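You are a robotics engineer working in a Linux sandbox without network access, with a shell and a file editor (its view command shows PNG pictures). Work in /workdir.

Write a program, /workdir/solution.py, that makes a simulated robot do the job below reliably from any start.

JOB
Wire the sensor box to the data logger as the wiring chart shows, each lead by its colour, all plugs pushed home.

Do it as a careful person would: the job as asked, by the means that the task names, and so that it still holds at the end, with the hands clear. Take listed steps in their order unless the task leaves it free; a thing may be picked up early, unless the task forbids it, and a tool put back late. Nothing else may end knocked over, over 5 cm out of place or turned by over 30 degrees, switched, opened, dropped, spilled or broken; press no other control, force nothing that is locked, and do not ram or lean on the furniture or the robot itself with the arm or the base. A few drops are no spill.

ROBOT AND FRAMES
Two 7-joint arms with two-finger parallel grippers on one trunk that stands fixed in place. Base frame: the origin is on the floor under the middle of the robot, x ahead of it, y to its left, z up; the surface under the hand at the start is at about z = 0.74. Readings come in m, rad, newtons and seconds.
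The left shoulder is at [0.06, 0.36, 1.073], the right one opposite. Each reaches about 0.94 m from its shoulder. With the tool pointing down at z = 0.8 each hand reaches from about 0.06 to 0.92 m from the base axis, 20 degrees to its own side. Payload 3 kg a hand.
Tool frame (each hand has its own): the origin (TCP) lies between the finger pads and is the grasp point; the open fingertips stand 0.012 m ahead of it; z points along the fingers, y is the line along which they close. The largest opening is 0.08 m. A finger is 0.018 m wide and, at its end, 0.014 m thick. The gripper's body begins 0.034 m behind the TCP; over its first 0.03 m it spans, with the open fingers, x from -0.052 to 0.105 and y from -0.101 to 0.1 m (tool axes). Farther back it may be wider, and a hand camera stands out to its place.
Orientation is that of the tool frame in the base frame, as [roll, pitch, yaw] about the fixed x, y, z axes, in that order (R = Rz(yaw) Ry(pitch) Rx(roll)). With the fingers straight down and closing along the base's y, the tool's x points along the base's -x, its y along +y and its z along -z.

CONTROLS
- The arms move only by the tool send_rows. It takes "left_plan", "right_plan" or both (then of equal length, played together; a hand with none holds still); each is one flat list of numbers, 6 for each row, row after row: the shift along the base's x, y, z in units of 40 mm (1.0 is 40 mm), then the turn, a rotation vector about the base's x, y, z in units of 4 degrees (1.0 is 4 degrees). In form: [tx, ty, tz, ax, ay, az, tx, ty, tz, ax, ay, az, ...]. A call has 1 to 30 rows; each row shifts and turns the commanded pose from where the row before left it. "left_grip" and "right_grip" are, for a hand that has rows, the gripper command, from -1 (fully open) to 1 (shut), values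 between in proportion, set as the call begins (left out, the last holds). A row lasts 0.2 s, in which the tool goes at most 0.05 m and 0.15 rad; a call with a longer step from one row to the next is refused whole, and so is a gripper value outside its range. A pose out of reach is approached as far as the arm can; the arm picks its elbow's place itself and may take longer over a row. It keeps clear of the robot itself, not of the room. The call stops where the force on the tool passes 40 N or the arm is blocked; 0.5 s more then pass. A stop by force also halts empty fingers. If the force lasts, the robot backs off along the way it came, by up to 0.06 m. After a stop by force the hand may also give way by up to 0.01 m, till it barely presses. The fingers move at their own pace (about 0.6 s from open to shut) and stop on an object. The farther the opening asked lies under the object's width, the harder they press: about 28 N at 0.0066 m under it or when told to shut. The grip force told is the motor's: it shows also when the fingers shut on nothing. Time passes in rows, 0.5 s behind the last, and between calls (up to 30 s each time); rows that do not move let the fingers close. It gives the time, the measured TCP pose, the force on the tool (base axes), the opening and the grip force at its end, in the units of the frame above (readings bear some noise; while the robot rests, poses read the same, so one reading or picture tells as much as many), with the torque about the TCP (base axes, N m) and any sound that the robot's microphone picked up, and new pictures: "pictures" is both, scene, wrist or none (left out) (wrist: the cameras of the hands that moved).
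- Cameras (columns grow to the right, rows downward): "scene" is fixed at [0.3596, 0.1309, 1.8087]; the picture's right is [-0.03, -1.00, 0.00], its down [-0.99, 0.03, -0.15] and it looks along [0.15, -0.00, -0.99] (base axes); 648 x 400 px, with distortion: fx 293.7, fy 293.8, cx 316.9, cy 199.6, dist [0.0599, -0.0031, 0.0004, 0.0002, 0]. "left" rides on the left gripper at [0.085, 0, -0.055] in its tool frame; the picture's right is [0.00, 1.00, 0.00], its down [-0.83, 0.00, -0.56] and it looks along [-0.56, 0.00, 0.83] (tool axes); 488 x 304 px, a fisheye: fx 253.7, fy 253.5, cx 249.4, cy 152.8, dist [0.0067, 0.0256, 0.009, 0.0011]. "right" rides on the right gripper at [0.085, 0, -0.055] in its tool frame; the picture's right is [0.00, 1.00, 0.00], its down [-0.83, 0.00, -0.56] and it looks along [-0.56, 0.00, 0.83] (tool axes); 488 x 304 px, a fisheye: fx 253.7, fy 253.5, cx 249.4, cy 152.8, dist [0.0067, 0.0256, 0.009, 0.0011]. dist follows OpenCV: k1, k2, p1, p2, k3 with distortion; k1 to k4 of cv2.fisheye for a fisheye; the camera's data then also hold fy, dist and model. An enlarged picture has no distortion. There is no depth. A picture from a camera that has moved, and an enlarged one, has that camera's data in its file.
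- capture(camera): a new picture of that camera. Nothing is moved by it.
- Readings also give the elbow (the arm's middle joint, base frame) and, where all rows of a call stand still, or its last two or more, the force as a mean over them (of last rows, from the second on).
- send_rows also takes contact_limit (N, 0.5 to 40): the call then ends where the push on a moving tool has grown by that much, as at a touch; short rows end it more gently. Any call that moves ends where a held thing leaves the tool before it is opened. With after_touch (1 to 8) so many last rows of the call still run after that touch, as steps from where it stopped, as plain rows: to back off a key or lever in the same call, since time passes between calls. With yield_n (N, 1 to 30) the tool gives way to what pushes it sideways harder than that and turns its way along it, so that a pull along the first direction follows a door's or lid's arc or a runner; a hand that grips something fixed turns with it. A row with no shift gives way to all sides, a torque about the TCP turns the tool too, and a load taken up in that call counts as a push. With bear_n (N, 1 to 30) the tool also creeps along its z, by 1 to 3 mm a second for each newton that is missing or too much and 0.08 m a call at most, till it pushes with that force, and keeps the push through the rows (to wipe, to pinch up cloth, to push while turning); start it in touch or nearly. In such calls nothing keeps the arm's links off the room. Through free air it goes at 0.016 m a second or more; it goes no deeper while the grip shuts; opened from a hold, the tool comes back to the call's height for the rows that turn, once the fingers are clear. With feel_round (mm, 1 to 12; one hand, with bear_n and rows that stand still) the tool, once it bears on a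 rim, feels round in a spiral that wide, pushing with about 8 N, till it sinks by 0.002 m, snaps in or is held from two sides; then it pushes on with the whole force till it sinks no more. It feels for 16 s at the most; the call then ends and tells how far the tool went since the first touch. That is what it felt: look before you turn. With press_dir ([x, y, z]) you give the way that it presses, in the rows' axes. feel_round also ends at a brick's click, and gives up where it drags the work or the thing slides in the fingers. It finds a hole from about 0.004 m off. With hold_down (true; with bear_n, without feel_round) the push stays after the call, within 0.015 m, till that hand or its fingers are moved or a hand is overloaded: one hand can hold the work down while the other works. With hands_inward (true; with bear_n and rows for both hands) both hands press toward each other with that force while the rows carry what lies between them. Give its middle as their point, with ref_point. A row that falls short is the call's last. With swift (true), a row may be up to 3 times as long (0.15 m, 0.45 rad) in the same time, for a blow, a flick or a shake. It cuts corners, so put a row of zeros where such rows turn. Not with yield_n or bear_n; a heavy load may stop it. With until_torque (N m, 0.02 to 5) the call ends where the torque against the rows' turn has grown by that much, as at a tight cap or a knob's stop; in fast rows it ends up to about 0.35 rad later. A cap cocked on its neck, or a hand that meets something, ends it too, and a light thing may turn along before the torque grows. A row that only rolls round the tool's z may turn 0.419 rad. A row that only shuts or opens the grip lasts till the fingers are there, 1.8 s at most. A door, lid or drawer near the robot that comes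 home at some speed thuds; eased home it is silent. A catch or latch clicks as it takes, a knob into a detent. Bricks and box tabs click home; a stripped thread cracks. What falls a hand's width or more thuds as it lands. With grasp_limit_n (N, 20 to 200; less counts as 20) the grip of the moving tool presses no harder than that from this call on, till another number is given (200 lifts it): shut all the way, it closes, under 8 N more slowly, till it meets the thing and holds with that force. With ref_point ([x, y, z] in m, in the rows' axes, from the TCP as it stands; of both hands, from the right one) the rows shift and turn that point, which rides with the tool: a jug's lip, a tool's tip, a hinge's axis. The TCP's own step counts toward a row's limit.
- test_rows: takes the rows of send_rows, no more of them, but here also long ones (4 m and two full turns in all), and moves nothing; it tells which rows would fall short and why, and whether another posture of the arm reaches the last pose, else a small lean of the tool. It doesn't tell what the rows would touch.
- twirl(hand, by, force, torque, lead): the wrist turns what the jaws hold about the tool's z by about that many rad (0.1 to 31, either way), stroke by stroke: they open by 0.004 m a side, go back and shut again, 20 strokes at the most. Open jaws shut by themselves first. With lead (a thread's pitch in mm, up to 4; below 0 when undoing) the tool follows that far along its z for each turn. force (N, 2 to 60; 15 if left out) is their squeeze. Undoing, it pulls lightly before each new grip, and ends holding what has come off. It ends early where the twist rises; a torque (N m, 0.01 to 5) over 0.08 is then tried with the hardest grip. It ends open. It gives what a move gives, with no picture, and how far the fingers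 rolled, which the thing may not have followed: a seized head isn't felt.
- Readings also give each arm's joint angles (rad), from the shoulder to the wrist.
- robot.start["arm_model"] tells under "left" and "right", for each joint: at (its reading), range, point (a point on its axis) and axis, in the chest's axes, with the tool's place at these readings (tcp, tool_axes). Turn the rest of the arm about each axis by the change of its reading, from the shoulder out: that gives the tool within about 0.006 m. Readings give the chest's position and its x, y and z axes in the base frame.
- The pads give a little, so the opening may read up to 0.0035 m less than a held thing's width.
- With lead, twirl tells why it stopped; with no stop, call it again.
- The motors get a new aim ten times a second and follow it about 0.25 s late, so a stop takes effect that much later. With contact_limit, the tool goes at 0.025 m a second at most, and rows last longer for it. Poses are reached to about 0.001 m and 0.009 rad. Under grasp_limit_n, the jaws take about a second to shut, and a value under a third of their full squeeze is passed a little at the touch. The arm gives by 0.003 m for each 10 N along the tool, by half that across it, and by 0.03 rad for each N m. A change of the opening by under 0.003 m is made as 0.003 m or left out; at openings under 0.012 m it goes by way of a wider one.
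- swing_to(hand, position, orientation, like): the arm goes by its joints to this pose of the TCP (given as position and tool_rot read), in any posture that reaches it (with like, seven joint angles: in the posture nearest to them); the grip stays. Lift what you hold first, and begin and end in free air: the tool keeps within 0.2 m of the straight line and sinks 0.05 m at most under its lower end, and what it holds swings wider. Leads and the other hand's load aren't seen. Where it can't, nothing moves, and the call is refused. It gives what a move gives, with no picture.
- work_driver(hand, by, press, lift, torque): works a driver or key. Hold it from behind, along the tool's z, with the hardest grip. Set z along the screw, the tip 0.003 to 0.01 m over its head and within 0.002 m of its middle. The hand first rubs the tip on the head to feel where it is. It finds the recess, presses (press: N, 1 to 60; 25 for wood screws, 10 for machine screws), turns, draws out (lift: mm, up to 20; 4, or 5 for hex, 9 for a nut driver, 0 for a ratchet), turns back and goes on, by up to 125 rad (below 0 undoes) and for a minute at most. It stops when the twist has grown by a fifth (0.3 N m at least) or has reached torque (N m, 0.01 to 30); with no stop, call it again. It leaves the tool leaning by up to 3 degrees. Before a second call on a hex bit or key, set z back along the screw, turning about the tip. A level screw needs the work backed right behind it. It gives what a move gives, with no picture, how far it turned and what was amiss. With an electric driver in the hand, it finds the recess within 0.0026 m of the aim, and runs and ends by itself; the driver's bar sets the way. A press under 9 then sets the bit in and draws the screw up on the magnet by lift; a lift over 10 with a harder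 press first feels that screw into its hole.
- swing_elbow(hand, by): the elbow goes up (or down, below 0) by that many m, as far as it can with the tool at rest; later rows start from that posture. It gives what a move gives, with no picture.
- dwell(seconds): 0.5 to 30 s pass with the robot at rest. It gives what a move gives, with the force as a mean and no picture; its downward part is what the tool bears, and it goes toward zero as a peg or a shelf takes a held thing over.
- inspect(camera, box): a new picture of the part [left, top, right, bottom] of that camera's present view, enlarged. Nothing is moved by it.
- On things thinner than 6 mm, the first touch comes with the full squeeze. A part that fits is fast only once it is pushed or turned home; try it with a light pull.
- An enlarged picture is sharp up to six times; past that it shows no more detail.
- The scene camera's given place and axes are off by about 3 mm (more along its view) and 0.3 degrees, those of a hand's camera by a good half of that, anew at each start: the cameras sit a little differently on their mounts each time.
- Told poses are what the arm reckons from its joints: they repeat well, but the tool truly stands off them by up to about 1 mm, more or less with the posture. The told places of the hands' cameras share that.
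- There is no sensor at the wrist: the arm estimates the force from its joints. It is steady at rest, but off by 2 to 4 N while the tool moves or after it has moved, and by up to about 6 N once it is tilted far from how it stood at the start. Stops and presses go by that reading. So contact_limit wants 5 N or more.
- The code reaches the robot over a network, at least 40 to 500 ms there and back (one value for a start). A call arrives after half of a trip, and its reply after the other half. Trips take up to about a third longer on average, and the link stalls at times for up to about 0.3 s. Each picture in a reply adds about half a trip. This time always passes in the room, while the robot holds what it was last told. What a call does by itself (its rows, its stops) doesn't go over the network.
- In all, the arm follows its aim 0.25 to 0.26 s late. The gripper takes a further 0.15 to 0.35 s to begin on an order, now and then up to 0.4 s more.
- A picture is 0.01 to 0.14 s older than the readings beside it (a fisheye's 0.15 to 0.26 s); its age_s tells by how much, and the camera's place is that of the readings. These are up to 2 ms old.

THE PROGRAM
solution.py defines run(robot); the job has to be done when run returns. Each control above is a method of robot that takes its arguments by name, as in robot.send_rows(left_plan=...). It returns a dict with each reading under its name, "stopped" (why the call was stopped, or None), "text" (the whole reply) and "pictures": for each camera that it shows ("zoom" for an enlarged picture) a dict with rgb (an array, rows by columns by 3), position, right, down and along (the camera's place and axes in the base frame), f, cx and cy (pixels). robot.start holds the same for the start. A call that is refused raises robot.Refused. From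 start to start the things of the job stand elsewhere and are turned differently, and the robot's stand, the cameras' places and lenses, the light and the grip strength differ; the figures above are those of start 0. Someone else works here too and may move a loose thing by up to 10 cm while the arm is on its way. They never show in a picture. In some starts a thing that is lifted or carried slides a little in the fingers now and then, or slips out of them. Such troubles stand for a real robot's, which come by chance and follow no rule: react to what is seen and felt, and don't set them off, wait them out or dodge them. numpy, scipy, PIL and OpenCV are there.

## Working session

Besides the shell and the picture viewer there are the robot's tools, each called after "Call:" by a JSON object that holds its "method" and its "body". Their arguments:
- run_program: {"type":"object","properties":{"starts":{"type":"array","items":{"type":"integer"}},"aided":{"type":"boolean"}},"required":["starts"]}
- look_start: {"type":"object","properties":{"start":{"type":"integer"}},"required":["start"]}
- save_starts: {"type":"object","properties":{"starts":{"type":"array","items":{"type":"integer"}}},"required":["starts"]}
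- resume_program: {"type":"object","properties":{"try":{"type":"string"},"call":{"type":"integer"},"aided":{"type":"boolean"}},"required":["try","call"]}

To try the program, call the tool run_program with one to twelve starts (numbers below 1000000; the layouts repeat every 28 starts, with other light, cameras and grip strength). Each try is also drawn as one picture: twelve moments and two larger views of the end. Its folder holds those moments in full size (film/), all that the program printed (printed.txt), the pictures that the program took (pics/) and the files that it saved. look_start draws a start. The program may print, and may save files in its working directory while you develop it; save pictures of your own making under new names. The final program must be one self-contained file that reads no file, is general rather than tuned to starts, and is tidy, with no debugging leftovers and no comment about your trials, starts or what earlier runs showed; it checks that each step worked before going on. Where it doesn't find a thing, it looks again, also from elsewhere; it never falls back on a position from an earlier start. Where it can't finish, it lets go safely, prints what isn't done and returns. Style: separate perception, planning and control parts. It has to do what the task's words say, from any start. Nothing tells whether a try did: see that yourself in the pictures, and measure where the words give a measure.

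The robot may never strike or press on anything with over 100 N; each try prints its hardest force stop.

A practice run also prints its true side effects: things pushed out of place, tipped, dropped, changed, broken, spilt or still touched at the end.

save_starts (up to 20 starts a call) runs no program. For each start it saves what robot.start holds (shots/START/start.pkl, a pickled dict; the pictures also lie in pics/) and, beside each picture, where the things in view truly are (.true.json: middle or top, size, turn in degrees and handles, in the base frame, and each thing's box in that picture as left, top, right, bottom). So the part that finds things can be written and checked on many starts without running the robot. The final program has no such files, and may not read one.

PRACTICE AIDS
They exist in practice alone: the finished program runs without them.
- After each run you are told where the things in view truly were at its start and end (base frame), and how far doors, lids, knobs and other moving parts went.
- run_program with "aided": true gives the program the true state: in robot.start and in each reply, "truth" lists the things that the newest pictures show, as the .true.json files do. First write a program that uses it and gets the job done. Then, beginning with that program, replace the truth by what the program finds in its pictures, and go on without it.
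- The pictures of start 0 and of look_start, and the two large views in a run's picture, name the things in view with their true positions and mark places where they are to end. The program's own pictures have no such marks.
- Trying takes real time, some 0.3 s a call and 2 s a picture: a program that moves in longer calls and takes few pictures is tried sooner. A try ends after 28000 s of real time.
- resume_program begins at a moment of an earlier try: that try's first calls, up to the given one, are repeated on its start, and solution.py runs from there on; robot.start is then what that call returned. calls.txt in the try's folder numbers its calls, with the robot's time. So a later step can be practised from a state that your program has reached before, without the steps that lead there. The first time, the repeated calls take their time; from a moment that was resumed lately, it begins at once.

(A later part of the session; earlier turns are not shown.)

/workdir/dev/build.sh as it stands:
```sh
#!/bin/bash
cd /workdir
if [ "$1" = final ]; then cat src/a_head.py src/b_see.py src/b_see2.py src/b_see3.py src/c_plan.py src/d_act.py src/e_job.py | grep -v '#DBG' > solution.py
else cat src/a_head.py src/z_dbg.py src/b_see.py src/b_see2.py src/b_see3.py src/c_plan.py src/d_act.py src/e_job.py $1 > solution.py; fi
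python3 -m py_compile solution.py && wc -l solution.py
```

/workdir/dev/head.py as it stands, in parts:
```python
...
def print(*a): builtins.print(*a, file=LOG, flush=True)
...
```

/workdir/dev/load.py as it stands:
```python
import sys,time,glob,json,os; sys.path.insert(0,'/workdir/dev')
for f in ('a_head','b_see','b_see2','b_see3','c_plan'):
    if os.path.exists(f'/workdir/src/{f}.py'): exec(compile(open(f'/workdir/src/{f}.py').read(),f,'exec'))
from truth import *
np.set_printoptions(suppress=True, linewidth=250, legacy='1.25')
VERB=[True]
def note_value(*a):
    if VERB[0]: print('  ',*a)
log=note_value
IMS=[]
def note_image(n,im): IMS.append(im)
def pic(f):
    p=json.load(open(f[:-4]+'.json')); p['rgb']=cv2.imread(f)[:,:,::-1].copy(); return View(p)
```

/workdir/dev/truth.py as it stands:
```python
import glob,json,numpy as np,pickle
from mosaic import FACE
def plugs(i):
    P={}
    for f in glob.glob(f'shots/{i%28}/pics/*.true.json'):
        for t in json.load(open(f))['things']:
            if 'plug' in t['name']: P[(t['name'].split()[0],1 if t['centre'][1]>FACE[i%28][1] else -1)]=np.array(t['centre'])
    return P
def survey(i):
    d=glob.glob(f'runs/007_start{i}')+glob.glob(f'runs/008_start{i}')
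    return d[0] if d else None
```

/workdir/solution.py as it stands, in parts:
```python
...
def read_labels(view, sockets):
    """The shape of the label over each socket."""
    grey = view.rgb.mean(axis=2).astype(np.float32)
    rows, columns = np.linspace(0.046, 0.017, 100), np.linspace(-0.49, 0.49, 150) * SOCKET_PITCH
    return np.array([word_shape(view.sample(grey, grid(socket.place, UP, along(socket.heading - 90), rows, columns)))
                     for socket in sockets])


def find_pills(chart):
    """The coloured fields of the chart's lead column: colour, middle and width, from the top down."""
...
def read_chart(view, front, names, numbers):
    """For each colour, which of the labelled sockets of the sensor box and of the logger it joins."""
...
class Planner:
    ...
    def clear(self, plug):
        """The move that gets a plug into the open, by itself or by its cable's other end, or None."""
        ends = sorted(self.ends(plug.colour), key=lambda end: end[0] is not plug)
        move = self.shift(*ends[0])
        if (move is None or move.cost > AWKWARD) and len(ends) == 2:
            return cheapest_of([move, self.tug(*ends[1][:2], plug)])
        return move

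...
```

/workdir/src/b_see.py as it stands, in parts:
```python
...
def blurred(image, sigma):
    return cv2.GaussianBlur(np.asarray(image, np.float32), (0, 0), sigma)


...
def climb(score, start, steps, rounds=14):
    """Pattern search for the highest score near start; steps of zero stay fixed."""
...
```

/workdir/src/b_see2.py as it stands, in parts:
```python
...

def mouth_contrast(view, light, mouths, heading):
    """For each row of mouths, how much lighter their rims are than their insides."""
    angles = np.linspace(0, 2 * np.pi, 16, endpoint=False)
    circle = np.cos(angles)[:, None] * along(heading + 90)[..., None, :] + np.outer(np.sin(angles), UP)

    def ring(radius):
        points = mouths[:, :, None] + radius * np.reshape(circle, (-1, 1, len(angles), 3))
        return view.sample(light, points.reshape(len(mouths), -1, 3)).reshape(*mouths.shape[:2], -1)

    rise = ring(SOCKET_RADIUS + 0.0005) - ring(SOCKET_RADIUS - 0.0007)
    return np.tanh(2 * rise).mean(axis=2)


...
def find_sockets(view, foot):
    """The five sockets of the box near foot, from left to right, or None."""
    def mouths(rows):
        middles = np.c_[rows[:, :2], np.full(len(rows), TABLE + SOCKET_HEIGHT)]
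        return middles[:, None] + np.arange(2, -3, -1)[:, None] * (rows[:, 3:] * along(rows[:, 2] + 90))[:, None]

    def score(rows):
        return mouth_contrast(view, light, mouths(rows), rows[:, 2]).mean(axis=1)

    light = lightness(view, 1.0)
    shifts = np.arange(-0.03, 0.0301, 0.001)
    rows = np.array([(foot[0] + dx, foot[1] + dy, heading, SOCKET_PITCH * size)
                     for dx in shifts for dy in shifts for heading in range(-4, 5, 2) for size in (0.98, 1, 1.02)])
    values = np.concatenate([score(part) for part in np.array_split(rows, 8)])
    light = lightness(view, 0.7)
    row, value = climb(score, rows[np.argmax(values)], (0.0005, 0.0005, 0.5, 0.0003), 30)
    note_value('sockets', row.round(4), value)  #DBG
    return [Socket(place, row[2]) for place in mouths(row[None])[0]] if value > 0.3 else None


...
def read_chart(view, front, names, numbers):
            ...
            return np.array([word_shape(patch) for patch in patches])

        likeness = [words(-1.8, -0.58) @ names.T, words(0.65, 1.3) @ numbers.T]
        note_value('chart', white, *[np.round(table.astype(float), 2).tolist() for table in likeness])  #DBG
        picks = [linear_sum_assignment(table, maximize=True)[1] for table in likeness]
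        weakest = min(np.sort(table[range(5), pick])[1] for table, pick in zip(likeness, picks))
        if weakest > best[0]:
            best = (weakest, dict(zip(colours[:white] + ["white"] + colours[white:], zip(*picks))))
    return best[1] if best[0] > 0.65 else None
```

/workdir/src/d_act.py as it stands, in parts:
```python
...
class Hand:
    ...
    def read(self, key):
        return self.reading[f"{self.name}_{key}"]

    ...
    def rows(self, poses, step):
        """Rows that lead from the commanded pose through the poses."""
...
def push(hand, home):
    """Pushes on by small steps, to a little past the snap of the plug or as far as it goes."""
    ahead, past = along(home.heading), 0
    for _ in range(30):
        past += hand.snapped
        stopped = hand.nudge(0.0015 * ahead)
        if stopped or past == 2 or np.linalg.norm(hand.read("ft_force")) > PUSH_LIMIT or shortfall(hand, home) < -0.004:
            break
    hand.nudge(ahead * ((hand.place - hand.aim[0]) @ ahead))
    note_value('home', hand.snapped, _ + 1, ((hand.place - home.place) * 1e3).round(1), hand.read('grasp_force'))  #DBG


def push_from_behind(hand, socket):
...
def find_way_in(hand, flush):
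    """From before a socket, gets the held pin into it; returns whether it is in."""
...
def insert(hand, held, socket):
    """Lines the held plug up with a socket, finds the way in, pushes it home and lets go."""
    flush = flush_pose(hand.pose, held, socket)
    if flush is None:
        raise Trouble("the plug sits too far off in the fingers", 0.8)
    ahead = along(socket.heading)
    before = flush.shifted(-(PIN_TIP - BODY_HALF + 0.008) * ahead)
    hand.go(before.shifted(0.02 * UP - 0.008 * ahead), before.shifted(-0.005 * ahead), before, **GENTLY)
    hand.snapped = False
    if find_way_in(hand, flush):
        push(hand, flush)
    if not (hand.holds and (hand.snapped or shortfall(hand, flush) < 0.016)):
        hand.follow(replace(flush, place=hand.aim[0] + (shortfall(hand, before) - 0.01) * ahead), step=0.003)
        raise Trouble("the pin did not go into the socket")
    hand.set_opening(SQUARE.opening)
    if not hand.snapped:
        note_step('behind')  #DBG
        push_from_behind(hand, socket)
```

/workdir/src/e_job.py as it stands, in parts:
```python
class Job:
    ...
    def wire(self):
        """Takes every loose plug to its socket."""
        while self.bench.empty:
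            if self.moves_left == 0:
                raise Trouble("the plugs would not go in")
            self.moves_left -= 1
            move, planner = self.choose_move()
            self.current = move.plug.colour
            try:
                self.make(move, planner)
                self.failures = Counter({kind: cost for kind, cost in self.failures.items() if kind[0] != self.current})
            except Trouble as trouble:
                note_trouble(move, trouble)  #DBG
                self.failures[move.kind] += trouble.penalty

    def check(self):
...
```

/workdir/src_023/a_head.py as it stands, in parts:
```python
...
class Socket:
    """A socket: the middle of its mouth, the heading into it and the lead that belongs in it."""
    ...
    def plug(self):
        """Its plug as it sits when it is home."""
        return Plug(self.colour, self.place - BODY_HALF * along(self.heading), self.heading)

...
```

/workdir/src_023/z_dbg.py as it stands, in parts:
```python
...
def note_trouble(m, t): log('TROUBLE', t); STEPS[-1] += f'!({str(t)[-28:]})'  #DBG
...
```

View /workdir/runs/023_start19/dbg_001_chart.png

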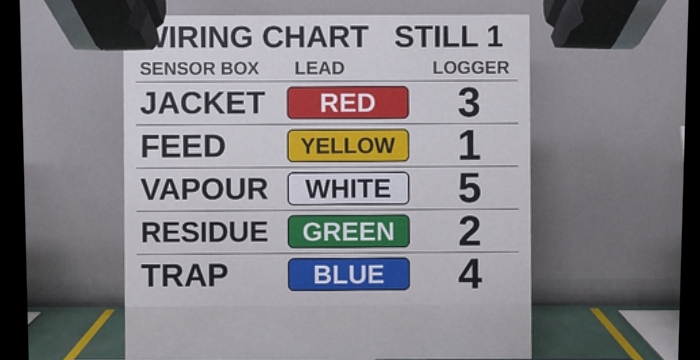

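```bash
cd /workdir && python3 - <<'E'
def sub(f,a,b):
    p='/workdir/src/'+f; s=open(p).read(); assert s.count(a)==1,(f,a,s.count(a)); open(p,'w').write(s.replace(a,b))
sub('b_see2.py','''def mouth_contrast(view, light, mouths, heading):
    """For each row of mouths, how much lighter their rims are than their insides."""''','''def mouth_contrast(view, light, mouths, heading, gain):
    """For each row of mouths, how much lighter their rims are than their insides; at a high gain, how far round."""''')
sub('b_see2.py','np.tanh(2 * rise)','np.tanh(gain * rise)')
sub('b_see2.py','mouth_contrast(view, light, mouths(rows), rows[:, 2]).mean(axis=1)','mouth_contrast(view, light, mouths(rows), rows[:, 2], 2).mean(axis=1)')
sub('b_see2.py','''    row, value = climb(score, rows[np.argmax(values)], (0.0005, 0.0005, 0.5, 0.0003), 30)
    note_value('sockets', row.round(4), value)  #DBG
    return [Socket(place, row[2]) for place in mouths(row[None])[0]] if value > 0.3 else None
''','''    row, _ = climb(score, rows[np.argmax(values)], (0.0005, 0.0005, 0.5, 0.0003), 30)
    found = mouths(row[None])
    roundness = mouth_contrast(view, light, found, row[2], 20).min()
    note_value('sockets', row.round(4), _, roundness)  #DBG
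    return [Socket(place, row[2]) for place in found[0]] if roundness > 0.75 else None
''')
sub('b_see2.py','return best[1] if best[0] > 0.65 else None','return best[1] if best[0] > 0.55 else None')
sub('d_act.py','''    """Pushes on by small steps, to a little past the snap of the plug or as far as it goes."""''','''    """Pushes on by small steps as far as it goes; returns whether that was a little past the snap of the plug."""''')
sub('d_act.py','''hand.read('grasp_force'))  #DBG
''','''hand.read('grasp_force'))  #DBG
    return past > 0
''')
sub('d_act.py','''    if find_way_in(hand, flush):
        push(hand, flush)
''','''    home = find_way_in(hand, flush) and push(hand, flush)
''')
sub('d_act.py','''    if not hand.snapped:
        note_step''','''    if not home:
        note_step''')
sub('e_job.py','''                note_trouble(move, trouble)  #DBG
''','''                note_trouble(move, trouble)  #DBG
                print(f"Trying the {self.current} lead again: {str(trouble).split(';')[0]}.")
''')
E
cat > dev/t_sock.py <<'E'
exec(open('dev/load.py').read())
import re
GOT=[]
def note_value(*a):
    if a[0]=='sockets': GOT.append(a[1:])
rng=np.random.default_rng(0)
T,W,H=[],[],[]
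for R in sorted(glob.glob('runs/02[34]_*')):
    zs=sorted(glob.glob(f'{R}/pics/*_zoom.png'))[:2]
    feet=[np.array([float(x) for x in re.findall(r'[-0-9.]+',l)[:2]]+[.74]) for l in open(f'{R}/log.txt') if l.startswith('   sockets')][:2]
    for z,ft in zip(zs,feet):
        v=pic(z)
        find_sockets(v,ft); T.append(GOT[-1][2]); r0=GOT[-1][0]
        for off in ([-.04,0,0],[0,.06,0]):
            find_sockets(v,ft+off); W.append(GOT[-1][2])
        v.rgb=np.clip(blurred(v.rgb,.7)*.7+rng.normal(0,1.5,v.rgb.shape),0,255).astype(np.uint8)
        find_sockets(v,ft); H.append((round(float(GOT[-1][2]),2),round(float(np.abs(GOT[-1][0]-r0)[:2].max()*1e3),1)))
print('true',np.round(np.sort(T)[:6],2)); print('wrong',np.round(np.sort(W)[-6:],2)); print('darker+blurred',sorted(H)[:8])
E
time python3 dev/t_sock.py
```

```text
true [0.99 1.   1.   1.   1.   1.  ]
wrong [0.57 0.57 0.57 0.65 0.68 0.74]
darker+blurred [(0.97, 0.0), (0.99, 0.0), (1.0, 0.0), (1.0, 0.0), (1.0, 0.0), (1.0, 0.0), (1.0, 0.0), (1.0, 0.0)]
real	1m9.824s
user	1m3.286s
sys	0m9.158s
```

```bash
cd /workdir && sed -i 's/if roundness > 0.75 else None/if roundness > 0.85 else None/' src/b_see2.py && diff -r src_023 src | grep '^[<>]' | cut -c1-170 && dev/build.sh final && python3 -m pyflakes solution.py 2>&1 | head; grep -n "note\|DBG\|log(" solution.py | grep -v "np.log" | head; awk 'length>120' solution.py
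```

```text
<     return 0.55 * body + 0.22 * (seen("grey", inner) - seen("grey", outer)) + 0.15 * seen("black", sleeve) + 0.08 * cable
>     metal = seen("grey", inner) - seen("grey", outer)
>     return 0.55 * body + 0.22 * metal + 0.15 * seen("black", sleeve) + 0.08 * cable
<     shell = [(x, y, z) for y in span for x, z in ((0, 0.01), (0, 0.025), (0, 0.055), (0.03, BOX_HEIGHT), (0.15, BOX_HEIGHT))]
>     shell = [(x, y, z) for y in span
>              for x, z in ((0, 0.01), (0, 0.025), (0, 0.055), (0.03, BOX_HEIGHT), (0.15, BOX_HEIGHT))]
< def mouth_contrast(view, light, mouths, heading):
<     """For each row of mouths, how much lighter their rims are than their insides."""
> def mouth_contrast(view, light, mouths, heading, gain):
>     """For each row of mouths, how much lighter their rims are than their insides; at a high gain, how far round."""
<     return np.tanh(2 * rise).mean(axis=2)
>     return np.tanh(gain * rise).mean(axis=2)
<         return mouth_contrast(view, light, mouths(rows), rows[:, 2]).mean(axis=1)
>         return mouth_contrast(view, light, mouths(rows), rows[:, 2], 2).mean(axis=1)
<     row, value = climb(score, rows[np.argmax(values)], (0.0005, 0.0005, 0.5, 0.0003), 30)
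<     note_value('sockets', row.round(4), value)  #DBG
<     return [Socket(place, row[2]) for place in mouths(row[None])[0]] if value > 0.45 else None
>     row, _ = climb(score, rows[np.argmax(values)], (0.0005, 0.0005, 0.5, 0.0003), 30)
>     found = mouths(row[None])
>     roundness = mouth_contrast(view, light, found, row[2], 20).min()
>     note_value('sockets', row.round(4), _, roundness)  #DBG
>     return [Socket(place, row[2]) for place in found[0]] if roundness > 0.85 else None
<                 u, v = np.meshgrid(x + width * np.linspace(left, right, 200), y + down[1] * np.linspace(-0.38, 0.38, 50))
>                 u, v = np.meshgrid(x + width * np.linspace(left, right, 200),
>                                    y + down[1] * np.linspace(-0.38, 0.38, 50))
<     return best[1] if best[0] > 0.65 else None
>     return best[1] if best[0] > 0.55 else None
<         marks += [([-BODY_HALF - back, 0, 0] + (SLEEVE_RADIUS - back / 8) * outward, outward) for back in (0.003, 0.006)]
>         marks += [([-BODY_HALF - back, 0, 0] + (SLEEVE_RADIUS - back / 8) * outward, outward)
>                   for back in (0.003, 0.006)]
<         return Pose(plug.place - (self.behind + 0.012 * np.sin(tilt)) * along(heading) + height * UP, heading, self.tilt)
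>         back = self.behind + 0.012 * np.sin(tilt)
>         return Pose(plug.place - back * along(heading) + height * UP, heading, self.tilt)
<         for turn in (0, -20, 20):
<             rough = places[best]
<             best = best[self.fits(plug, SQUARE, replace(rough, place=rough.place + [0.004, 0, 0], heading=rough.heading + turn))]
>         for turn, ahead in ((0, 0.004), (0, -0.004), (-20, 0.004), (20, 0.004)):
>             rough = Plug(plug.colour, places.place[best] + [ahead, 0, 0], headings[best] + turn)
>             best = best[self.fits(plug, SQUARE, rough)]
<             totals = np.where(self.fits(plug, grip, places), costs + strain(self.shoulders[hand], grip.pose(places)), np.inf)
<             for index, (rank, detour) in itertools.product(np.argsort(totals)[:2], enumerate(detours)):
>             totals = costs + strain(self.shoulders[hand], grip.pose(places))
>             free = np.flatnonzero(self.fits(plug, grip, places))
>             for index, (rank, detour) in itertools.product(free[np.argsort(totals[free])[:2]], enumerate(detours)):
<                 path = totals[index] < np.inf and self.route(plug, grip, list(map(grip.pose, [*stations, places[index]])), 0.79)
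>                 path = self.route(plug, grip, list(map(grip.pose, [*stations, places[index]])), 0.79)
<         """Shifts the commanded pose a little, whether or not the tool can follow; returns why it was stopped, or None."""
>         """Shifts the commanded pose a little, even if the tool cannot follow; returns why it was stopped, or None."""
<         """Goes by the joints to a pose high above the table, ending with the elbow up."""
>         """Goes to a pose high above the table: by the joints, ending with the elbow up, or else straight."""
<         self.reading = self.call("swing_to", hand=self.name, position=pose.place.tolist(),
<                                  orientation=pose.turn.as_euler("xyz").tolist(), like=[float(angle) for angle in like])
>         try:
>             self.reading = self.call("swing_to", hand=self.name, position=pose.place.tolist(),
>                                      orientation=pose.turn.as_euler("xyz").tolist(), like=list(map(float, like)))
>         except Trouble:
>             if not self.reaches([pose]):
>                 raise
>             note_step('straight')  #DBG
>             self.go(pose)
<     """Pushes on by small steps, to a little past the snap of the plug or as far as it goes."""
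>     """Pushes on by small steps as far as it goes; returns whether that was a little past the snap of the plug."""
>     return past > 0
<     if find_way_in(hand, flush):
<         push(hand, flush)
>     home = find_way_in(hand, flush) and push(hand, flush)
<     if not hand.snapped:
>     if not home:
<         views = [hand.look([front + [x, side * y, 0] for x in (-0.33, 0.06) for y in (-0.03, 0.48)]) for side in (1, -1)]
>         views = [hand.look([front + [x, side * y, 0] for x in (-0.33, 0.06) for y in (-0.03, 0.48)])
>                  for side in (1, -1)]
>                 print(f"Trying the {self.current} lead again: {str(trouble).split(';')[0]}.")
1360 solution.py
python3.13: No module named pyflakes
```

Call:
{"method": "run_program", "body": {"starts": [1009,1010,1012,1015,1016,1018,1021,1023,1025,1027,1029,1030]}}

```text
start 1009: the program ran to its end; ended at 736 s after 474 calls; force stops 0; side effects: none; picture: runs/025_start1009/film.png
truly, at the start (base frame, m): red lead middle [0.612, 0.124, 0.743]; red plug middle [0.607, 0.382, 0.747], turned -92.0 degrees; red plug middle [0.617, -0.135, 0.747], turned -85.0 degrees; yellow lead middle [0.481, 0.079, 0.743]; yellow plug middle [0.496, 0.337, 0.747], turned -95.0 degrees; yellow plug middle [0.467, -0.179, 0.747], turned -89.0 degrees; white lead middle [0.574, 0.063, 0.743]; white plug middle [0.574, 0.322, 0.747], turned -70.0 degrees; white plug middle [0.574, -0.195, 0.747], turned -87.0 degrees; green lead middle [0.7, -0.001, 0.743]; green plug middle [0.667, 0.256, 0.747], turned -69.0 degrees; green plug middle [0.733, -0.257, 0.747], turned -75.0 degrees; blue lead middle [0.526, 0.057, 0.743]; blue plug middle [0.532, 0.316, 0.747], turned -84.0 degrees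; blue plug middle [0.521, -0.201, 0.747], turned -86.0 degrees; dropping funnel middle [0.58, 0.469, 0.808], turned -180.0 degrees
truly, at the end (base frame, m): red lead middle [0.63, 0.131, 0.757]; red plug middle [0.731, 0.312, 0.78], turned 49.0 degrees; red plug middle [0.731, -0.046, 0.78], turned -123.0 degrees; yellow lead middle [0.601, 0.159, 0.759]; yellow plug middle [0.731, 0.269, 0.78], turned -161.0 degrees; yellow plug middle [0.731, 0.04, 0.78], turned -113.0 degrees; white lead middle [0.63, 0.051, 0.762]; white plug middle [0.731, 0.226, 0.78], turned 45.0 degrees; white plug middle [0.731, -0.132, 0.78], turned 155.0 degrees; green lead middle [0.617, 0.092, 0.755]; green plug middle [0.731, 0.183, 0.78], turned 77.0 degrees; green plug middle [0.731, -0.003, 0.78], turned 108.0 degrees; blue lead middle [0.602, 0.035, 0.758]; blue plug middle [0.731, 0.14, 0.78], turned 31.0 degrees; blue plug middle [0.731, -0.089, 0.78], turned -65.0 degrees; dropping funnel middle [0.58, 0.469, 0.808], turned -180.0 degrees

start 1010: the program ran to its end; ended at 39 s after 27 calls; force stops 0; side effects: none; picture: runs/025_start1010/film.png
truly, at the start (base frame, m): red lead middle [0.563, -0.027, 0.743]; red plug middle [0.567, 0.232, 0.747], turned -94.0 degrees; red plug middle [0.559, -0.285, 0.747], turned -87.0 degrees; yellow lead middle [0.443, -0.078, 0.743]; yellow plug middle [0.45, 0.18, 0.747], turned -93.0 degrees; yellow plug middle [0.437, -0.337, 0.747], turned -87.0 degrees; white lead middle [0.527, -0.054, 0.743]; white plug middle [0.527, 0.205, 0.747], turned -71.0 degrees; white plug middle [0.527, -0.312, 0.747], turned -87.0 degrees; green lead middle [0.618, -0.05, 0.743]; green plug middle [0.617,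 0.208, 0.747], turned -76.0 degrees; green plug middle [0.619, -0.309, 0.747], turned -82.0 degrees; blue lead middle [0.488, -0.038, 0.743]; blue plug middle [0.495, 0.22, 0.747], turned -85.0 degrees; blue plug middle [0.48, -0.297, 0.747], turned -86.0 degrees; dropping funnel middle [0.53, 0.319, 0.808], turned -180.0 degrees
truly, at the end (base frame, m): red lead middle [0.563, -0.027, 0.743]; red plug middle [0.567, 0.232, 0.747], turned -94.0 degrees; red plug middle [0.559, -0.285, 0.747], turned -87.0 degrees; yellow lead middle [0.443, -0.078, 0.743]; yellow plug middle [0.45, 0.18, 0.747], turned -93.0 degrees; yellow plug middle [0.437, -0.337, 0.747], turned -87.0 degrees; white lead middle [0.527, -0.054, 0.743]; white plug middle [0.527, 0.205, 0.747], turned -71.0 degrees; white plug middle [0.527, -0.312, 0.747], turned -87.0 degrees; green lead middle [0.618, -0.05, 0.743]; green plug middle [0.617, 0.208, 0.747], turned -76.0 degrees; green plug middle [0.619, -0.309, 0.747], turned -82.0 degrees; blue lead middle [0.488, -0.038, 0.743]; blue plug middle [0.495, 0.22, 0.747], turned -85.0 degrees; blue plug middle [0.48, -0.297, 0.747], turned -86.0 degrees; long roller middle [0.449, -0.547, 0.758], turned -90.0 degrees
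Not done: the chart could not be read
Not plugged in: unknown, unknown, unknown, unknown, unknown, unknown, unknown, unknown, unknown, unknown

start 1012: the program ran to its end; ended at 720 s after 508 calls; force stops 0; side effects: none; picture: runs/025_start1012/film.png
truly, at the start (base frame, m): red lead middle [0.52, 0.057, 0.743]; red plug middle [0.521, 0.316, 0.747], turned -93.0 degrees; red plug middle [0.52, -0.201, 0.747], turned -86.0 degrees; yellow lead middle [0.366, 0.102, 0.743]; yellow plug middle [0.362, 0.36, 0.747], turned -91.0 degrees; yellow plug middle [0.371, -0.157, 0.747], turned -85.0 degrees; white lead middle [0.479, 0.071, 0.743]; white plug middle [0.481, 0.33, 0.747], turned -71.0 degrees; white plug middle [0.477, -0.187, 0.747], turned -87.0 degrees; green lead middle [0.601, 0.001, 0.743]; green plug middle [0.566, 0.257, 0.747], turned -69.0 degrees; green plug middle [0.636, -0.255, 0.747], turned -75.0 degrees; blue lead middle [0.421, 0.115, 0.743]; blue plug middle [0.421, 0.374, 0.747], turned -83.0 degrees; blue plug middle [0.421, -0.143, 0.747], turned -84.0 degrees; coil condenser middle [0.6, 0.473, 0.819], turned -180.0 degrees
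truly, at the end (base frame, m): red lead middle [0.531, 0.133, 0.761]; red plug middle [0.631, 0.312, 0.78], turned -76.0 degrees; red plug middle [0.631, -0.046, 0.78], turned -102.0 degrees; yellow lead middle [0.501, 0.159, 0.759]; yellow plug middle [0.631, 0.269, 0.78], turned -116.0 degrees; yellow plug middle [0.631, 0.04, 0.78], turned 153.0 degrees; white lead middle [0.53, 0.048, 0.762]; white plug middle [0.631, 0.226, 0.78], turned 33.0 degrees; white plug middle [0.631, -0.132, 0.78], turned 90.0 degrees; green lead middle [0.507, 0.063, 0.756]; green plug middle [0.631, 0.183, 0.78], turned -90.0 degrees; green plug middle [0.631, -0.003, 0.78], turned -115.0 degrees; blue lead middle [0.501, 0.033, 0.758]; blue plug middle [0.631, 0.14, 0.78], turned -45.0 degrees; blue plug middle [0.631, -0.089, 0.78], turned -108.0 degrees; dropping funnel middle [0.48, 0.469, 0.808], turned -180.0 degrees

start 1015: the program ran to its end; ended at 806 s after 520 calls; force stops 0; side effects: none; picture: runs/025_start1015/film.png
truly, at the start (base frame, m): red lead middle [0.557, -0.035, 0.744]; red plug middle [0.518, 0.217, 0.747], turned -77.0 degrees; red plug middle [0.609, -0.285, 0.747], turned -61.0 degrees; yellow lead middle [0.376, -0.026, 0.743]; yellow plug middle [0.364, 0.232, 0.747], turned -89.0 degrees; yellow plug middle [0.388, -0.284, 0.747], turned -83.0 degrees; white lead middle [0.474, 0.026, 0.743]; white plug middle [0.479, 0.285, 0.747], turned -71.0 degrees; white plug middle [0.469, -0.232, 0.747], turned -88.0 degrees; green lead middle [0.552, -0.048, 0.743]; green plug middle [0.552, 0.211, 0.747], turned 2.0 degrees; green plug middle [0.558, -0.307, 0.747], turned -82.0 degrees; blue lead middle [0.416,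 -0.025, 0.743]; blue plug middle [0.404, 0.233, 0.747], turned -80.0 degrees; blue plug middle [0.427, -0.283, 0.747], turned -82.0 degrees; long roller middle [0.519, -0.377, 0.758], turned -90.0 degrees
truly, at the end (base frame, m): red lead middle [0.532, 0.025, 0.763]; red plug middle [0.631, 0.212, 0.78], turned -49.0 degrees; red plug middle [0.631, -0.146, 0.78], turned -132.0 degrees; yellow lead middle [0.501, 0.058, 0.759]; yellow plug middle [0.631, 0.169, 0.78], turned -77.0 degrees; yellow plug middle [0.631, -0.06, 0.78], turned -117.0 degrees; white lead middle [0.538, -0.04, 0.758]; white plug middle [0.631, 0.126, 0.78], turned -46.0 degrees; white plug middle [0.631, -0.232, 0.78], turned -162.0 degrees; green lead middle [0.5, -0.027, 0.758]; green plug middle [0.631, 0.083, 0.78], turned -63.0 degrees; green plug middle [0.631, -0.103, 0.78], turned -119.0 degrees; blue lead middle [0.502, -0.061, 0.758]; blue plug middle [0.631, 0.04, 0.78], turned -38.0 degrees; blue plug middle [0.631, -0.189, 0.78], turned -111.0 degrees; dropping funnel middle [0.48, 0.369, 0.808], turned -180.0 degrees
Trying the red lead again: stopped in row 7 (right hand): the held thing left the tool.

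start 1016: the program ran to its end; ended at 688 s after 479 calls; force stops 0; side effects: none; picture: runs/025_start1016/film.png
truly, at the start (base frame, m): red lead middle [0.526, 0.108, 0.743]; red plug middle [0.52, 0.366, 0.747], turned -92.0 degrees; red plug middle [0.532, -0.151, 0.747], turned -85.0 degrees; yellow lead middle [0.386, 0.067, 0.743]; yellow plug middle [0.394, 0.326, 0.747], turned -93.0 degrees; yellow plug middle [0.378, -0.191, 0.747], turned -88.0 degrees; white lead middle [0.488, 0.052, 0.743]; white plug middle [0.477, 0.31, 0.747], turned -68.0 degrees; white plug middle [0.499, -0.206, 0.747], turned -84.0 degrees; green lead middle [0.574, 0.119, 0.743]; green plug middle [0.563, 0.377, 0.747], turned -74.0 degrees; green plug middle [0.584, -0.139, 0.747], turned -80.0 degrees; blue lead middle [0.425, 0.056, 0.743]; blue plug middle [0.433, 0.314, 0.747], turned -85.0 degrees; blue plug middle [0.418, -0.203, 0.747], turned -86.0 degrees; coil condenser middle [0.6, 0.472, 0.819], turned 180.0 degrees
truly, at the end (base frame, m): red lead middle [0.533, 0.133, 0.757]; red plug middle [0.631, 0.312, 0.78], turned -165.0 degrees; red plug middle [0.631, -0.046, 0.78], turned -129.0 degrees; yellow lead middle [0.501, 0.159, 0.759]; yellow plug middle [0.631, 0.269, 0.78], turned 150.0 degrees; yellow plug middle [0.631, 0.04, 0.78], turned 125.0 degrees; white lead middle [0.53, 0.051, 0.759]; white plug middle [0.631, 0.226, 0.78], turned 153.0 degrees; white plug middle [0.631, -0.132, 0.78], turned -165.0 degrees; green lead middle [0.515, 0.104, 0.756]; green plug middle [0.631, 0.183, 0.78], turned -83.0 degrees; green plug middle [0.631, -0.003, 0.78], turned 122.0 degrees; blue lead middle [0.502, 0.032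, 0.757]; blue plug middle [0.631, 0.14, 0.78], turned 117.0 degrees; blue plug middle [0.631, -0.089, 0.78], turned 125.0 degrees; dropping funnel middle [0.48, 0.469, 0.808], turned 180.0 degrees

start 1018: the program ran to its end; ended at 977 s after 573 calls; force stops 0; side effects: none; picture: runs/025_start1018/film.png
truly, at the start (base frame, m): red lead middle [0.502, -0.05, 0.743]; red plug middle [0.501, 0.209, 0.747], turned -93.0 degrees; red plug middle [0.503, -0.308, 0.747], turned -86.0 degrees; yellow lead middle [0.277, -0.103, 0.743]; yellow plug middle [0.288, 0.155, 0.747], turned -94.0 degrees; yellow plug middle [0.266, -0.362, 0.747], turned -88.0 degrees; white lead middle [0.399, -0.084, 0.743]; white plug middle [0.4, 0.174, 0.747], turned -70.0 degrees; white plug middle [0.399, -0.343, 0.747], turned -87.0 degrees; green lead middle [0.458, -0.067, 0.743]; green plug middle [0.463, 0.191, 0.747], turned -78.0 degrees; green plug middle [0.453, -0.325, 0.747], turned -84.0 degrees; blue lead middle [0.309, -0.02, 0.743]; blue plug middle [0.302, 0.238, 0.747], turned -81.0 degrees; blue plug middle [0.317, -0.279, 0.747], turned -83.0 degrees; coil condenser middle [0.5, 0.322, 0.819], turned 180.0 degrees
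truly, at the end (base frame, m): red lead middle [0.432, -0.018, 0.757]; red plug middle [0.531, 0.162, 0.78], turned -36.0 degrees; red plug middle [0.531, -0.196, 0.78], turned -147.0 degrees; yellow lead middle [0.402, 0.013, 0.758]; yellow plug middle [0.531, 0.119, 0.78], turned 71.0 degrees; yellow plug middle [0.531, -0.11, 0.78], turned -36.0 degrees; white lead middle [0.432, -0.098, 0.756]; white plug middle [0.531, 0.076, 0.78], turned 69.0 degrees; white plug middle [0.531, -0.282, 0.78], turned -93.0 degrees; green lead middle [0.424, -0.106, 0.759]; green plug middle [0.531, 0.033, 0.78], turned -3.0 degrees; green plug middle [0.531, -0.153, 0.78], turned 29.0 degrees; blue lead middle [0.402, -0.119, 0.757]; blue plug middle [0.531, -0.01, 0.78], turned 42.0 degrees; blue plug middle [0.531, -0.239, 0.78], turned -110.0 degrees; glass kettle middle [0.503, 0.575, 0.81], turned -90.0 degrees

start 1021: the program ran to its end; ended at 1016 s after 535 calls; force stops 0; side effects: none; picture: runs/025_start1021/film.png
truly, at the start (base frame, m): red lead middle [0.565, 0.079, 0.743]; red plug middle [0.564, 0.338, 0.747], turned -93.0 degrees; red plug middle [0.565, -0.179, 0.747], turned -86.0 degrees; yellow lead middle [0.42, 0.046, 0.743]; yellow plug middle [0.417, 0.304, 0.747], turned -91.0 degrees; yellow plug middle [0.423, -0.213, 0.747], turned -85.0 degrees; white lead middle [0.531, 0.073, 0.743]; white plug middle [0.533, 0.332, 0.747], turned -71.0 degrees; white plug middle [0.53, -0.185, 0.747], turned -87.0 degrees; green lead middle [0.631, -0.055, 0.743]; green plug middle [0.591, 0.2, 0.747], turned -68.0 degrees; green plug middle [0.671, -0.311, 0.747], turned -74.0 degrees; blue lead middle [0.466, 0.0,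 0.743]; blue plug middle [0.466, 0.259, 0.747], turned -83.0 degrees; blue plug middle [0.466, -0.258, 0.747], turned -84.0 degrees; long roller middle [0.449, -0.327, 0.758], turned -90.0 degrees
truly, at the end (base frame, m): red lead middle [0.582, 0.083, 0.757]; red plug middle [0.681, 0.262, 0.78], turned 171.0 degrees; red plug middle [0.681, -0.096, 0.78], turned -161.0 degrees; yellow lead middle [0.551, 0.109, 0.76]; yellow plug middle [0.681, 0.219, 0.78], turned 151.0 degrees; yellow plug middle [0.681, -0.01, 0.78], turned 169.0 degrees; white lead middle [0.582, -0.003, 0.757]; white plug middle [0.681, 0.176, 0.78], turned -173.0 degrees; white plug middle [0.681, -0.182, 0.78], turned -116.0 degrees; green lead middle [0.548, 0.046, 0.757]; green plug middle [0.681, 0.133, 0.78], turned 73.0 degrees; green plug middle [0.681, -0.053, 0.78], turned 174.0 degrees; blue lead middle [0.552, -0.015, 0.759]; blue plug middle [0.681, 0.09, 0.78], turned 72.0 degrees; blue plug middle [0.681, -0.139, 0.78], turned 45.0 degrees; dropping funnel middle [0.53, 0.419, 0.808], turned -180.0 degrees

start 1023: the program ran to its end; ended at 43 s after 27 calls; force stops 0; side effects: none; picture: runs/025_start1023/film.png
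truly, at the start (base frame, m): red lead middle [0.506, -0.104, 0.743]; red plug middle [0.504, 0.154, 0.747], turned -93.0 degrees; red plug middle [0.507, -0.363, 0.747], turned -86.0 degrees; yellow lead middle [0.278, -0.044, 0.743]; yellow plug middle [0.284, 0.215, 0.747], turned -93.0 degrees; yellow plug middle [0.272, -0.302, 0.747], turned -87.0 degrees; white lead middle [0.37, -0.042, 0.743]; white plug middle [0.367, 0.217, 0.747], turned -69.0 degrees; white plug middle [0.373, -0.3, 0.747], turned -86.0 degrees; green lead middle [0.46, -0.02, 0.743]; green plug middle [0.435, 0.237, 0.747], turned -71.0 degrees; green plug middle [0.485, -0.277, 0.747], turned -77.0 degrees; blue lead middle [0.319, -0.056, 0.743]; blue plug middle [0.331, 0.203, 0.747], turned -86.0 degrees; blue plug middle [0.307, -0.314, 0.747], turned -87.0 degrees; coil condenser middle [0.5, 0.322, 0.819], turned 180.0 degrees
truly, at the end (base frame, m): red lead middle [0.506, -0.104, 0.743]; red plug middle [0.504, 0.154, 0.747], turned -93.0 degrees; red plug middle [0.507, -0.363, 0.747], turned -86.0 degrees; yellow lead middle [0.278, -0.044, 0.743]; yellow plug middle [0.284, 0.215, 0.747], turned -93.0 degrees; yellow plug middle [0.272, -0.302, 0.747], turned -87.0 degrees; white lead middle [0.37, -0.042, 0.743]; white plug middle [0.367, 0.217, 0.747], turned -69.0 degrees; white plug middle [0.373, -0.3, 0.747], turned -86.0 degrees; green lead middle [0.46, -0.02, 0.743]; green plug middle [0.435, 0.237, 0.747], turned -71.0 degrees; green plug middle [0.485, -0.277, 0.747], turned -77.0 degrees; blue lead middle [0.319, -0.056, 0.743]; blue plug middle [0.331, 0.203, 0.747], turned -86.0 degrees; blue plug middle [0.307, -0.314, 0.747], turned -87.0 degrees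; glass kettle middle [0.503, 0.575, 0.81], turned -90.0 degrees
Not done: the chart could not be read
Not plugged in: unknown, unknown, unknown, unknown, unknown, unknown, unknown, unknown, unknown, unknown

start 1025: the program ran to its end; ended at 879 s after 579 calls; force stops 0; side effects: none; picture: runs/025_start1025/film.png
truly, at the start (base frame, m): red lead middle [0.555, 0.156, 0.743]; red plug middle [0.555, 0.414, 0.747], turned -93.0 degrees; red plug middle [0.555, -0.103, 0.747], turned -86.0 degrees; yellow lead middle [0.33, 0.146, 0.743]; yellow plug middle [0.334, 0.405, 0.747], turned -92.0 degrees; yellow plug middle [0.326, -0.112, 0.747], turned -87.0 degrees; white lead middle [0.454, 0.121, 0.743]; white plug middle [0.44, 0.38, 0.747], turned -67.0 degrees; white plug middle [0.468, -0.137, 0.747], turned -84.0 degrees; green lead middle [0.511, 0.142, 0.743]; green plug middle [0.513, 0.4, 0.747], turned -77.0 degrees; green plug middle [0.509, -0.117, 0.747], turned -83.0 degrees; blue lead middle [0.397, 0.131, 0.743]; blue plug middle [0.399, 0.389, 0.747], turned -83.0 degrees; blue plug middle [0.394, -0.128, 0.747], turned -85.0 degrees; coil condenser middle [0.55, 0.523, 0.819], turned -180.0 degrees
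truly, at the end (base frame, m): red lead middle [0.481, 0.183, 0.758]; red plug middle [0.581, 0.362, 0.78], turned 34.0 degrees; red plug middle [0.581, 0.004, 0.78], turned -119.0 degrees; yellow lead middle [0.451, 0.208, 0.759]; yellow plug middle [0.581, 0.319, 0.78], turned 127.0 degrees; yellow plug middle [0.581, 0.09, 0.78], turned -117.0 degrees; white lead middle [0.479, 0.098, 0.761]; white plug middle [0.581, 0.276, 0.78], turned 60.0 degrees; white plug middle [0.581, -0.082, 0.78], turned -121.0 degrees; green lead middle [0.454, 0.162, 0.754]; green plug middle [0.581, 0.233, 0.78], turned 23.0 degrees; green plug middle [0.581, 0.047, 0.78], turned -133.0 degrees; blue lead middle [0.451, 0.082, 0.758]; blue plug middle [0.581, 0.19, 0.78], turned -50.0 degrees; blue plug middle [0.581, -0.039, 0.78], turned 137.0 degrees; dropping funnel middle [0.43, 0.519, 0.808], turned -180.0 degrees
Trying the white lead again: stopped in row 11 (left hand): the held thing left the tool.
Trying the yellow lead again: the arm cannot follow the path.

start 1027: the program ran to its end; ended at 719 s after 463 calls; force stops 0; side effects: none; picture: runs/025_start1027/film.png
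truly, at the start (base frame, m): red lead middle [0.53, 0.071, 0.743]; red plug middle [0.536, 0.33, 0.747], turned -94.0 degrees; red plug middle [0.523, -0.187, 0.747], turned -87.0 degrees; yellow lead middle [0.393, 0.045, 0.743]; yellow plug middle [0.385, 0.304, 0.747], turned -90.0 degrees; yellow plug middle [0.402, -0.213, 0.747], turned -84.0 degrees; white lead middle [0.478, 0.093, 0.743]; white plug middle [0.472, 0.352, 0.747], turned -69.0 degrees; white plug middle [0.484, -0.165, 0.747], turned -85.0 degrees; green lead middle [0.583, 0.081, 0.743]; green plug middle [0.603, 0.339, 0.747], turned -81.0 degrees; green plug middle [0.563, -0.177, 0.747], turned -87.0 degrees; blue lead middle [0.435, 0.124, 0.743]; blue plug middle [0.435, 0.383, 0.747], turned -83.0 degrees; blue plug middle [0.436, -0.134, 0.747], turned -84.0 degrees; dropping funnel middle [0.48, 0.469, 0.808], turned -180.0 degrees
truly, at the end (base frame, m): red lead middle [0.54, 0.131, 0.757]; red plug middle [0.631, 0.312, 0.78], turned -124.0 degrees; red plug middle [0.631, -0.046, 0.78], turned -109.0 degrees; yellow lead middle [0.501, 0.16, 0.759]; yellow plug middle [0.631, 0.269, 0.78], turned 166.0 degrees; yellow plug middle [0.631, 0.04, 0.78], turned 139.0 degrees; white lead middle [0.53, 0.051, 0.759]; white plug middle [0.631, 0.226, 0.78], turned 169.0 degrees; white plug middle [0.631, -0.132, 0.78], turned 153.0 degrees; green lead middle [0.515, 0.106, 0.756]; green plug middle [0.631, 0.183, 0.78], turned 15.0 degrees; green plug middle [0.631, -0.003, 0.78], turned 122.0 degrees; blue lead middle [0.502, 0.034, 0.757]; blue plug middle [0.631, 0.14, 0.78], turned -95.0 degrees; blue plug middle [0.631, -0.089, 0.78], turned 153.0 degrees; dropping funnel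 middle [0.48, 0.469, 0.808], turned -180.0 degrees

start 1029: the program ran to its end; ended at 1087 s after 625 calls; force stops 0; side effects: none; picture: runs/025_start1029/film.png
truly, at the start (base frame, m): red lead middle [0.583, 0.104, 0.743]; red plug middle [0.582, 0.363, 0.747], turned -93.0 degrees; red plug middle [0.585, -0.154, 0.747], turned -86.0 degrees; yellow lead middle [0.419, 0.083, 0.743]; yellow plug middle [0.416, 0.342, 0.747], turned -91.0 degrees; yellow plug middle [0.422, -0.175, 0.747], turned -85.0 degrees; white lead middle [0.664, 0.028, 0.743]; white plug middle [0.651, 0.286, 0.747], turned -68.0 degrees; white plug middle [0.677, -0.23, 0.747], turned -84.0 degrees; green lead middle [0.635, 0.133, 0.743]; green plug middle [0.645, 0.392, 0.747], turned -80.0 degrees; green plug middle [0.626, -0.125, 0.747], turned -84.0 degrees; blue lead middle [0.48, 0.084, 0.743]; blue plug middle [0.498, 0.342, 0.747], turned -87.0 degrees; blue plug middle [0.462, -0.174, 0.747], turned -88.0 degrees; coil condenser middle [0.65, 0.473, 0.819], turned -180.0 degrees
truly, at the end (base frame, m): red lead middle [0.584, 0.123, 0.756]; red plug middle [0.681, 0.312, 0.78], turned -165.0 degrees; red plug middle [0.681, -0.046, 0.78], turned -104.0 degrees; yellow lead middle [0.551, 0.159, 0.76]; yellow plug middle [0.681, 0.269, 0.78], turned 156.0 degrees; yellow plug middle [0.681, 0.04, 0.78], turned -114.0 degrees; white lead middle [0.583, 0.055, 0.762]; white plug middle [0.681, 0.226, 0.78], turned -42.0 degrees; white plug middle [0.682, -0.132, 0.78], turned 90.0 degrees; green lead middle [0.551, 0.111, 0.756]; green plug middle [0.681, 0.183, 0.78], turned 33.0 degrees; green plug middle [0.681, -0.003, 0.78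], turned -128.0 degrees; blue lead middle [0.551, 0.032, 0.757]; blue plug middle [0.681, 0.14, 0.78], turned 45.0 degrees; blue plug middle [0.681, -0.089, 0.78], turned -123.0 degrees; dropping funnel middle [0.53, 0.469, 0.808], turned -180.0 degrees

start 1030: the program ran to its end; ended at 940 s after 505 calls; force stops 0; side effects: none; picture: runs/025_start1030/film.png
truly, at the start (base frame, m): red lead middle [0.728, -0.093, 0.745]; red plug middle [0.717, 0.166, 0.747], turned -172.0 degrees; red plug middle [0.721, -0.353, 0.747], turned -5.0 degrees; yellow lead middle [0.489, 0.017, 0.743]; yellow plug middle [0.498, 0.275, 0.747], turned -93.0 degrees; yellow plug middle [0.481, -0.241, 0.747], turned -88.0 degrees; white lead middle [0.605, -0.011, 0.743]; white plug middle [0.602, 0.247, 0.747], turned -70.0 degrees; white plug middle [0.608, -0.27, 0.747], turned -86.0 degrees; green lead middle [0.683, 0.026, 0.743]; green plug middle [0.667, 0.281, 0.747], turned -81.0 degrees; green plug middle [0.708, -0.229, 0.747], turned -88.0 degrees; blue lead middle [0.544, -0.039, 0.743]; blue plug middle [0.547, 0.22, 0.747], turned -83.0 degrees; blue plug middle [0.542, -0.297, 0.747], turned -85.0 degrees; dropping funnel middle [0.58, 0.369, 0.808], turned 180.0 degrees
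truly, at the end (base frame, m): red lead middle [0.635, 0.03, 0.761]; red plug middle [0.731, 0.212, 0.78], turned 90.0 degrees; red plug middle [0.731, -0.146, 0.78], turned 90.0 degrees; yellow lead middle [0.601, 0.059, 0.759]; yellow plug middle [0.731, 0.169, 0.78], turned -162.0 degrees; yellow plug middle [0.731, -0.06, 0.78], turned -104.0 degrees; white lead middle [0.63, -0.049, 0.758]; white plug middle [0.731, 0.126, 0.78], turned 93.0 degrees; white plug middle [0.731, -0.232, 0.78], turned -138.0 degrees; green lead middle [0.615, 0.004, 0.755]; green plug middle [0.731, 0.083, 0.78], turned -20.0 degrees; green plug middle [0.731, -0.103, 0.78], turned -121.0 degrees; blue lead middle [0.602, -0.065, 0.758]; blue plug middle [0.731, 0.04, 0.78], turned 37.0 degrees; blue plug middle [0.731, -0.189, 0.78], turned -32.0 degrees; long roller middle [0.499, -0.497, 0.758], turned -90.0 degrees
```

```bash
cd /workdir && cp solution.py dev/solution_025.py && ls runs/025_start1010/pics runs/025_start1023/pics | tr '\n' ' ' && cat > dev/t_chart.py <<'E'
exec(open('dev/load.py').read())
rows=[]
for R,fx,cy in (('025_start1010',.685,-.061),('025_start1023',.535,-.061)):
    zs=sorted(glob.glob(f'runs/{R}/pics/*_zoom.png')); V=[pic(z) for z in zs]; print(R,len(V))
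    S=[find_sockets(v,np.array([fx,cy+s*.137,.74])) for v,s in zip(V,(1,-1))]
    lab=[read_labels(v,s) for v,s in zip(V,S)]
    IMS.clear()
    for v in V[2:]:
        print(read_chart(v,np.array([fx,cy,.74]),*lab), find_pills(IMS[-1]) is not None)
    im=np.vstack([np.hstack([x.reshape(18,72) for x in l]) for l in lab]); im=((im-im.min())/(im.max()-im.min())*255).astype(np.uint8)
    im=cv2.cvtColor(cv2.resize(im,(700,70)),cv2.COLOR_GRAY2RGB)
    rows.append(np.vstack([IMS[0][:360,:700],IMS[1][:360,:700],im]))
cv2.imwrite('v/m.png',np.hstack(rows)[:,:,::-1])
E
python3 dev/t_chart.py | cut -c1-420
```

```text
runs/025_start1010/pics: 000_left.json 000_left.png 000_right.json 000_right.png 000_scene.json 000_scene.png 005_left.json 005_left.png 009_zoom.json 009_zoom.png 017_zoom.json 017_zoom.png 022_zoom.json 022_zoom.png 027_zoom.json 027_zoom.png 032_zoom.json 032_zoom.png  runs/025_start1023/pics: 000_left.json 000_left.png 000_right.json 000_right.png 000_scene.json 000_scene.png 005_left.json 005_left.png 009_zoom.json 009_zoom.png 017_zoom.json 017_zoom.png 022_zoom.json 022_zoom.png 027_zoom.json 027_zoom.png 032_zoom.json 032_zoom.png 025_start1010 5
   sockets [ 0.683   0.0779 -0.021   0.043 ] 0.88033676 1.0
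   sockets [ 0.6831 -0.1976 -0.1154  0.0423] 0.5418844 0.9998002
None False
None False
None False
025_start1023 5
   sockets [0.5326 0.0755 0.2046 0.0426] 0.87787646 1.0
   sockets [ 0.5355 -0.1961 -0.0068  0.0432] 0.439715 0.99775815
None False
None False
None False
```

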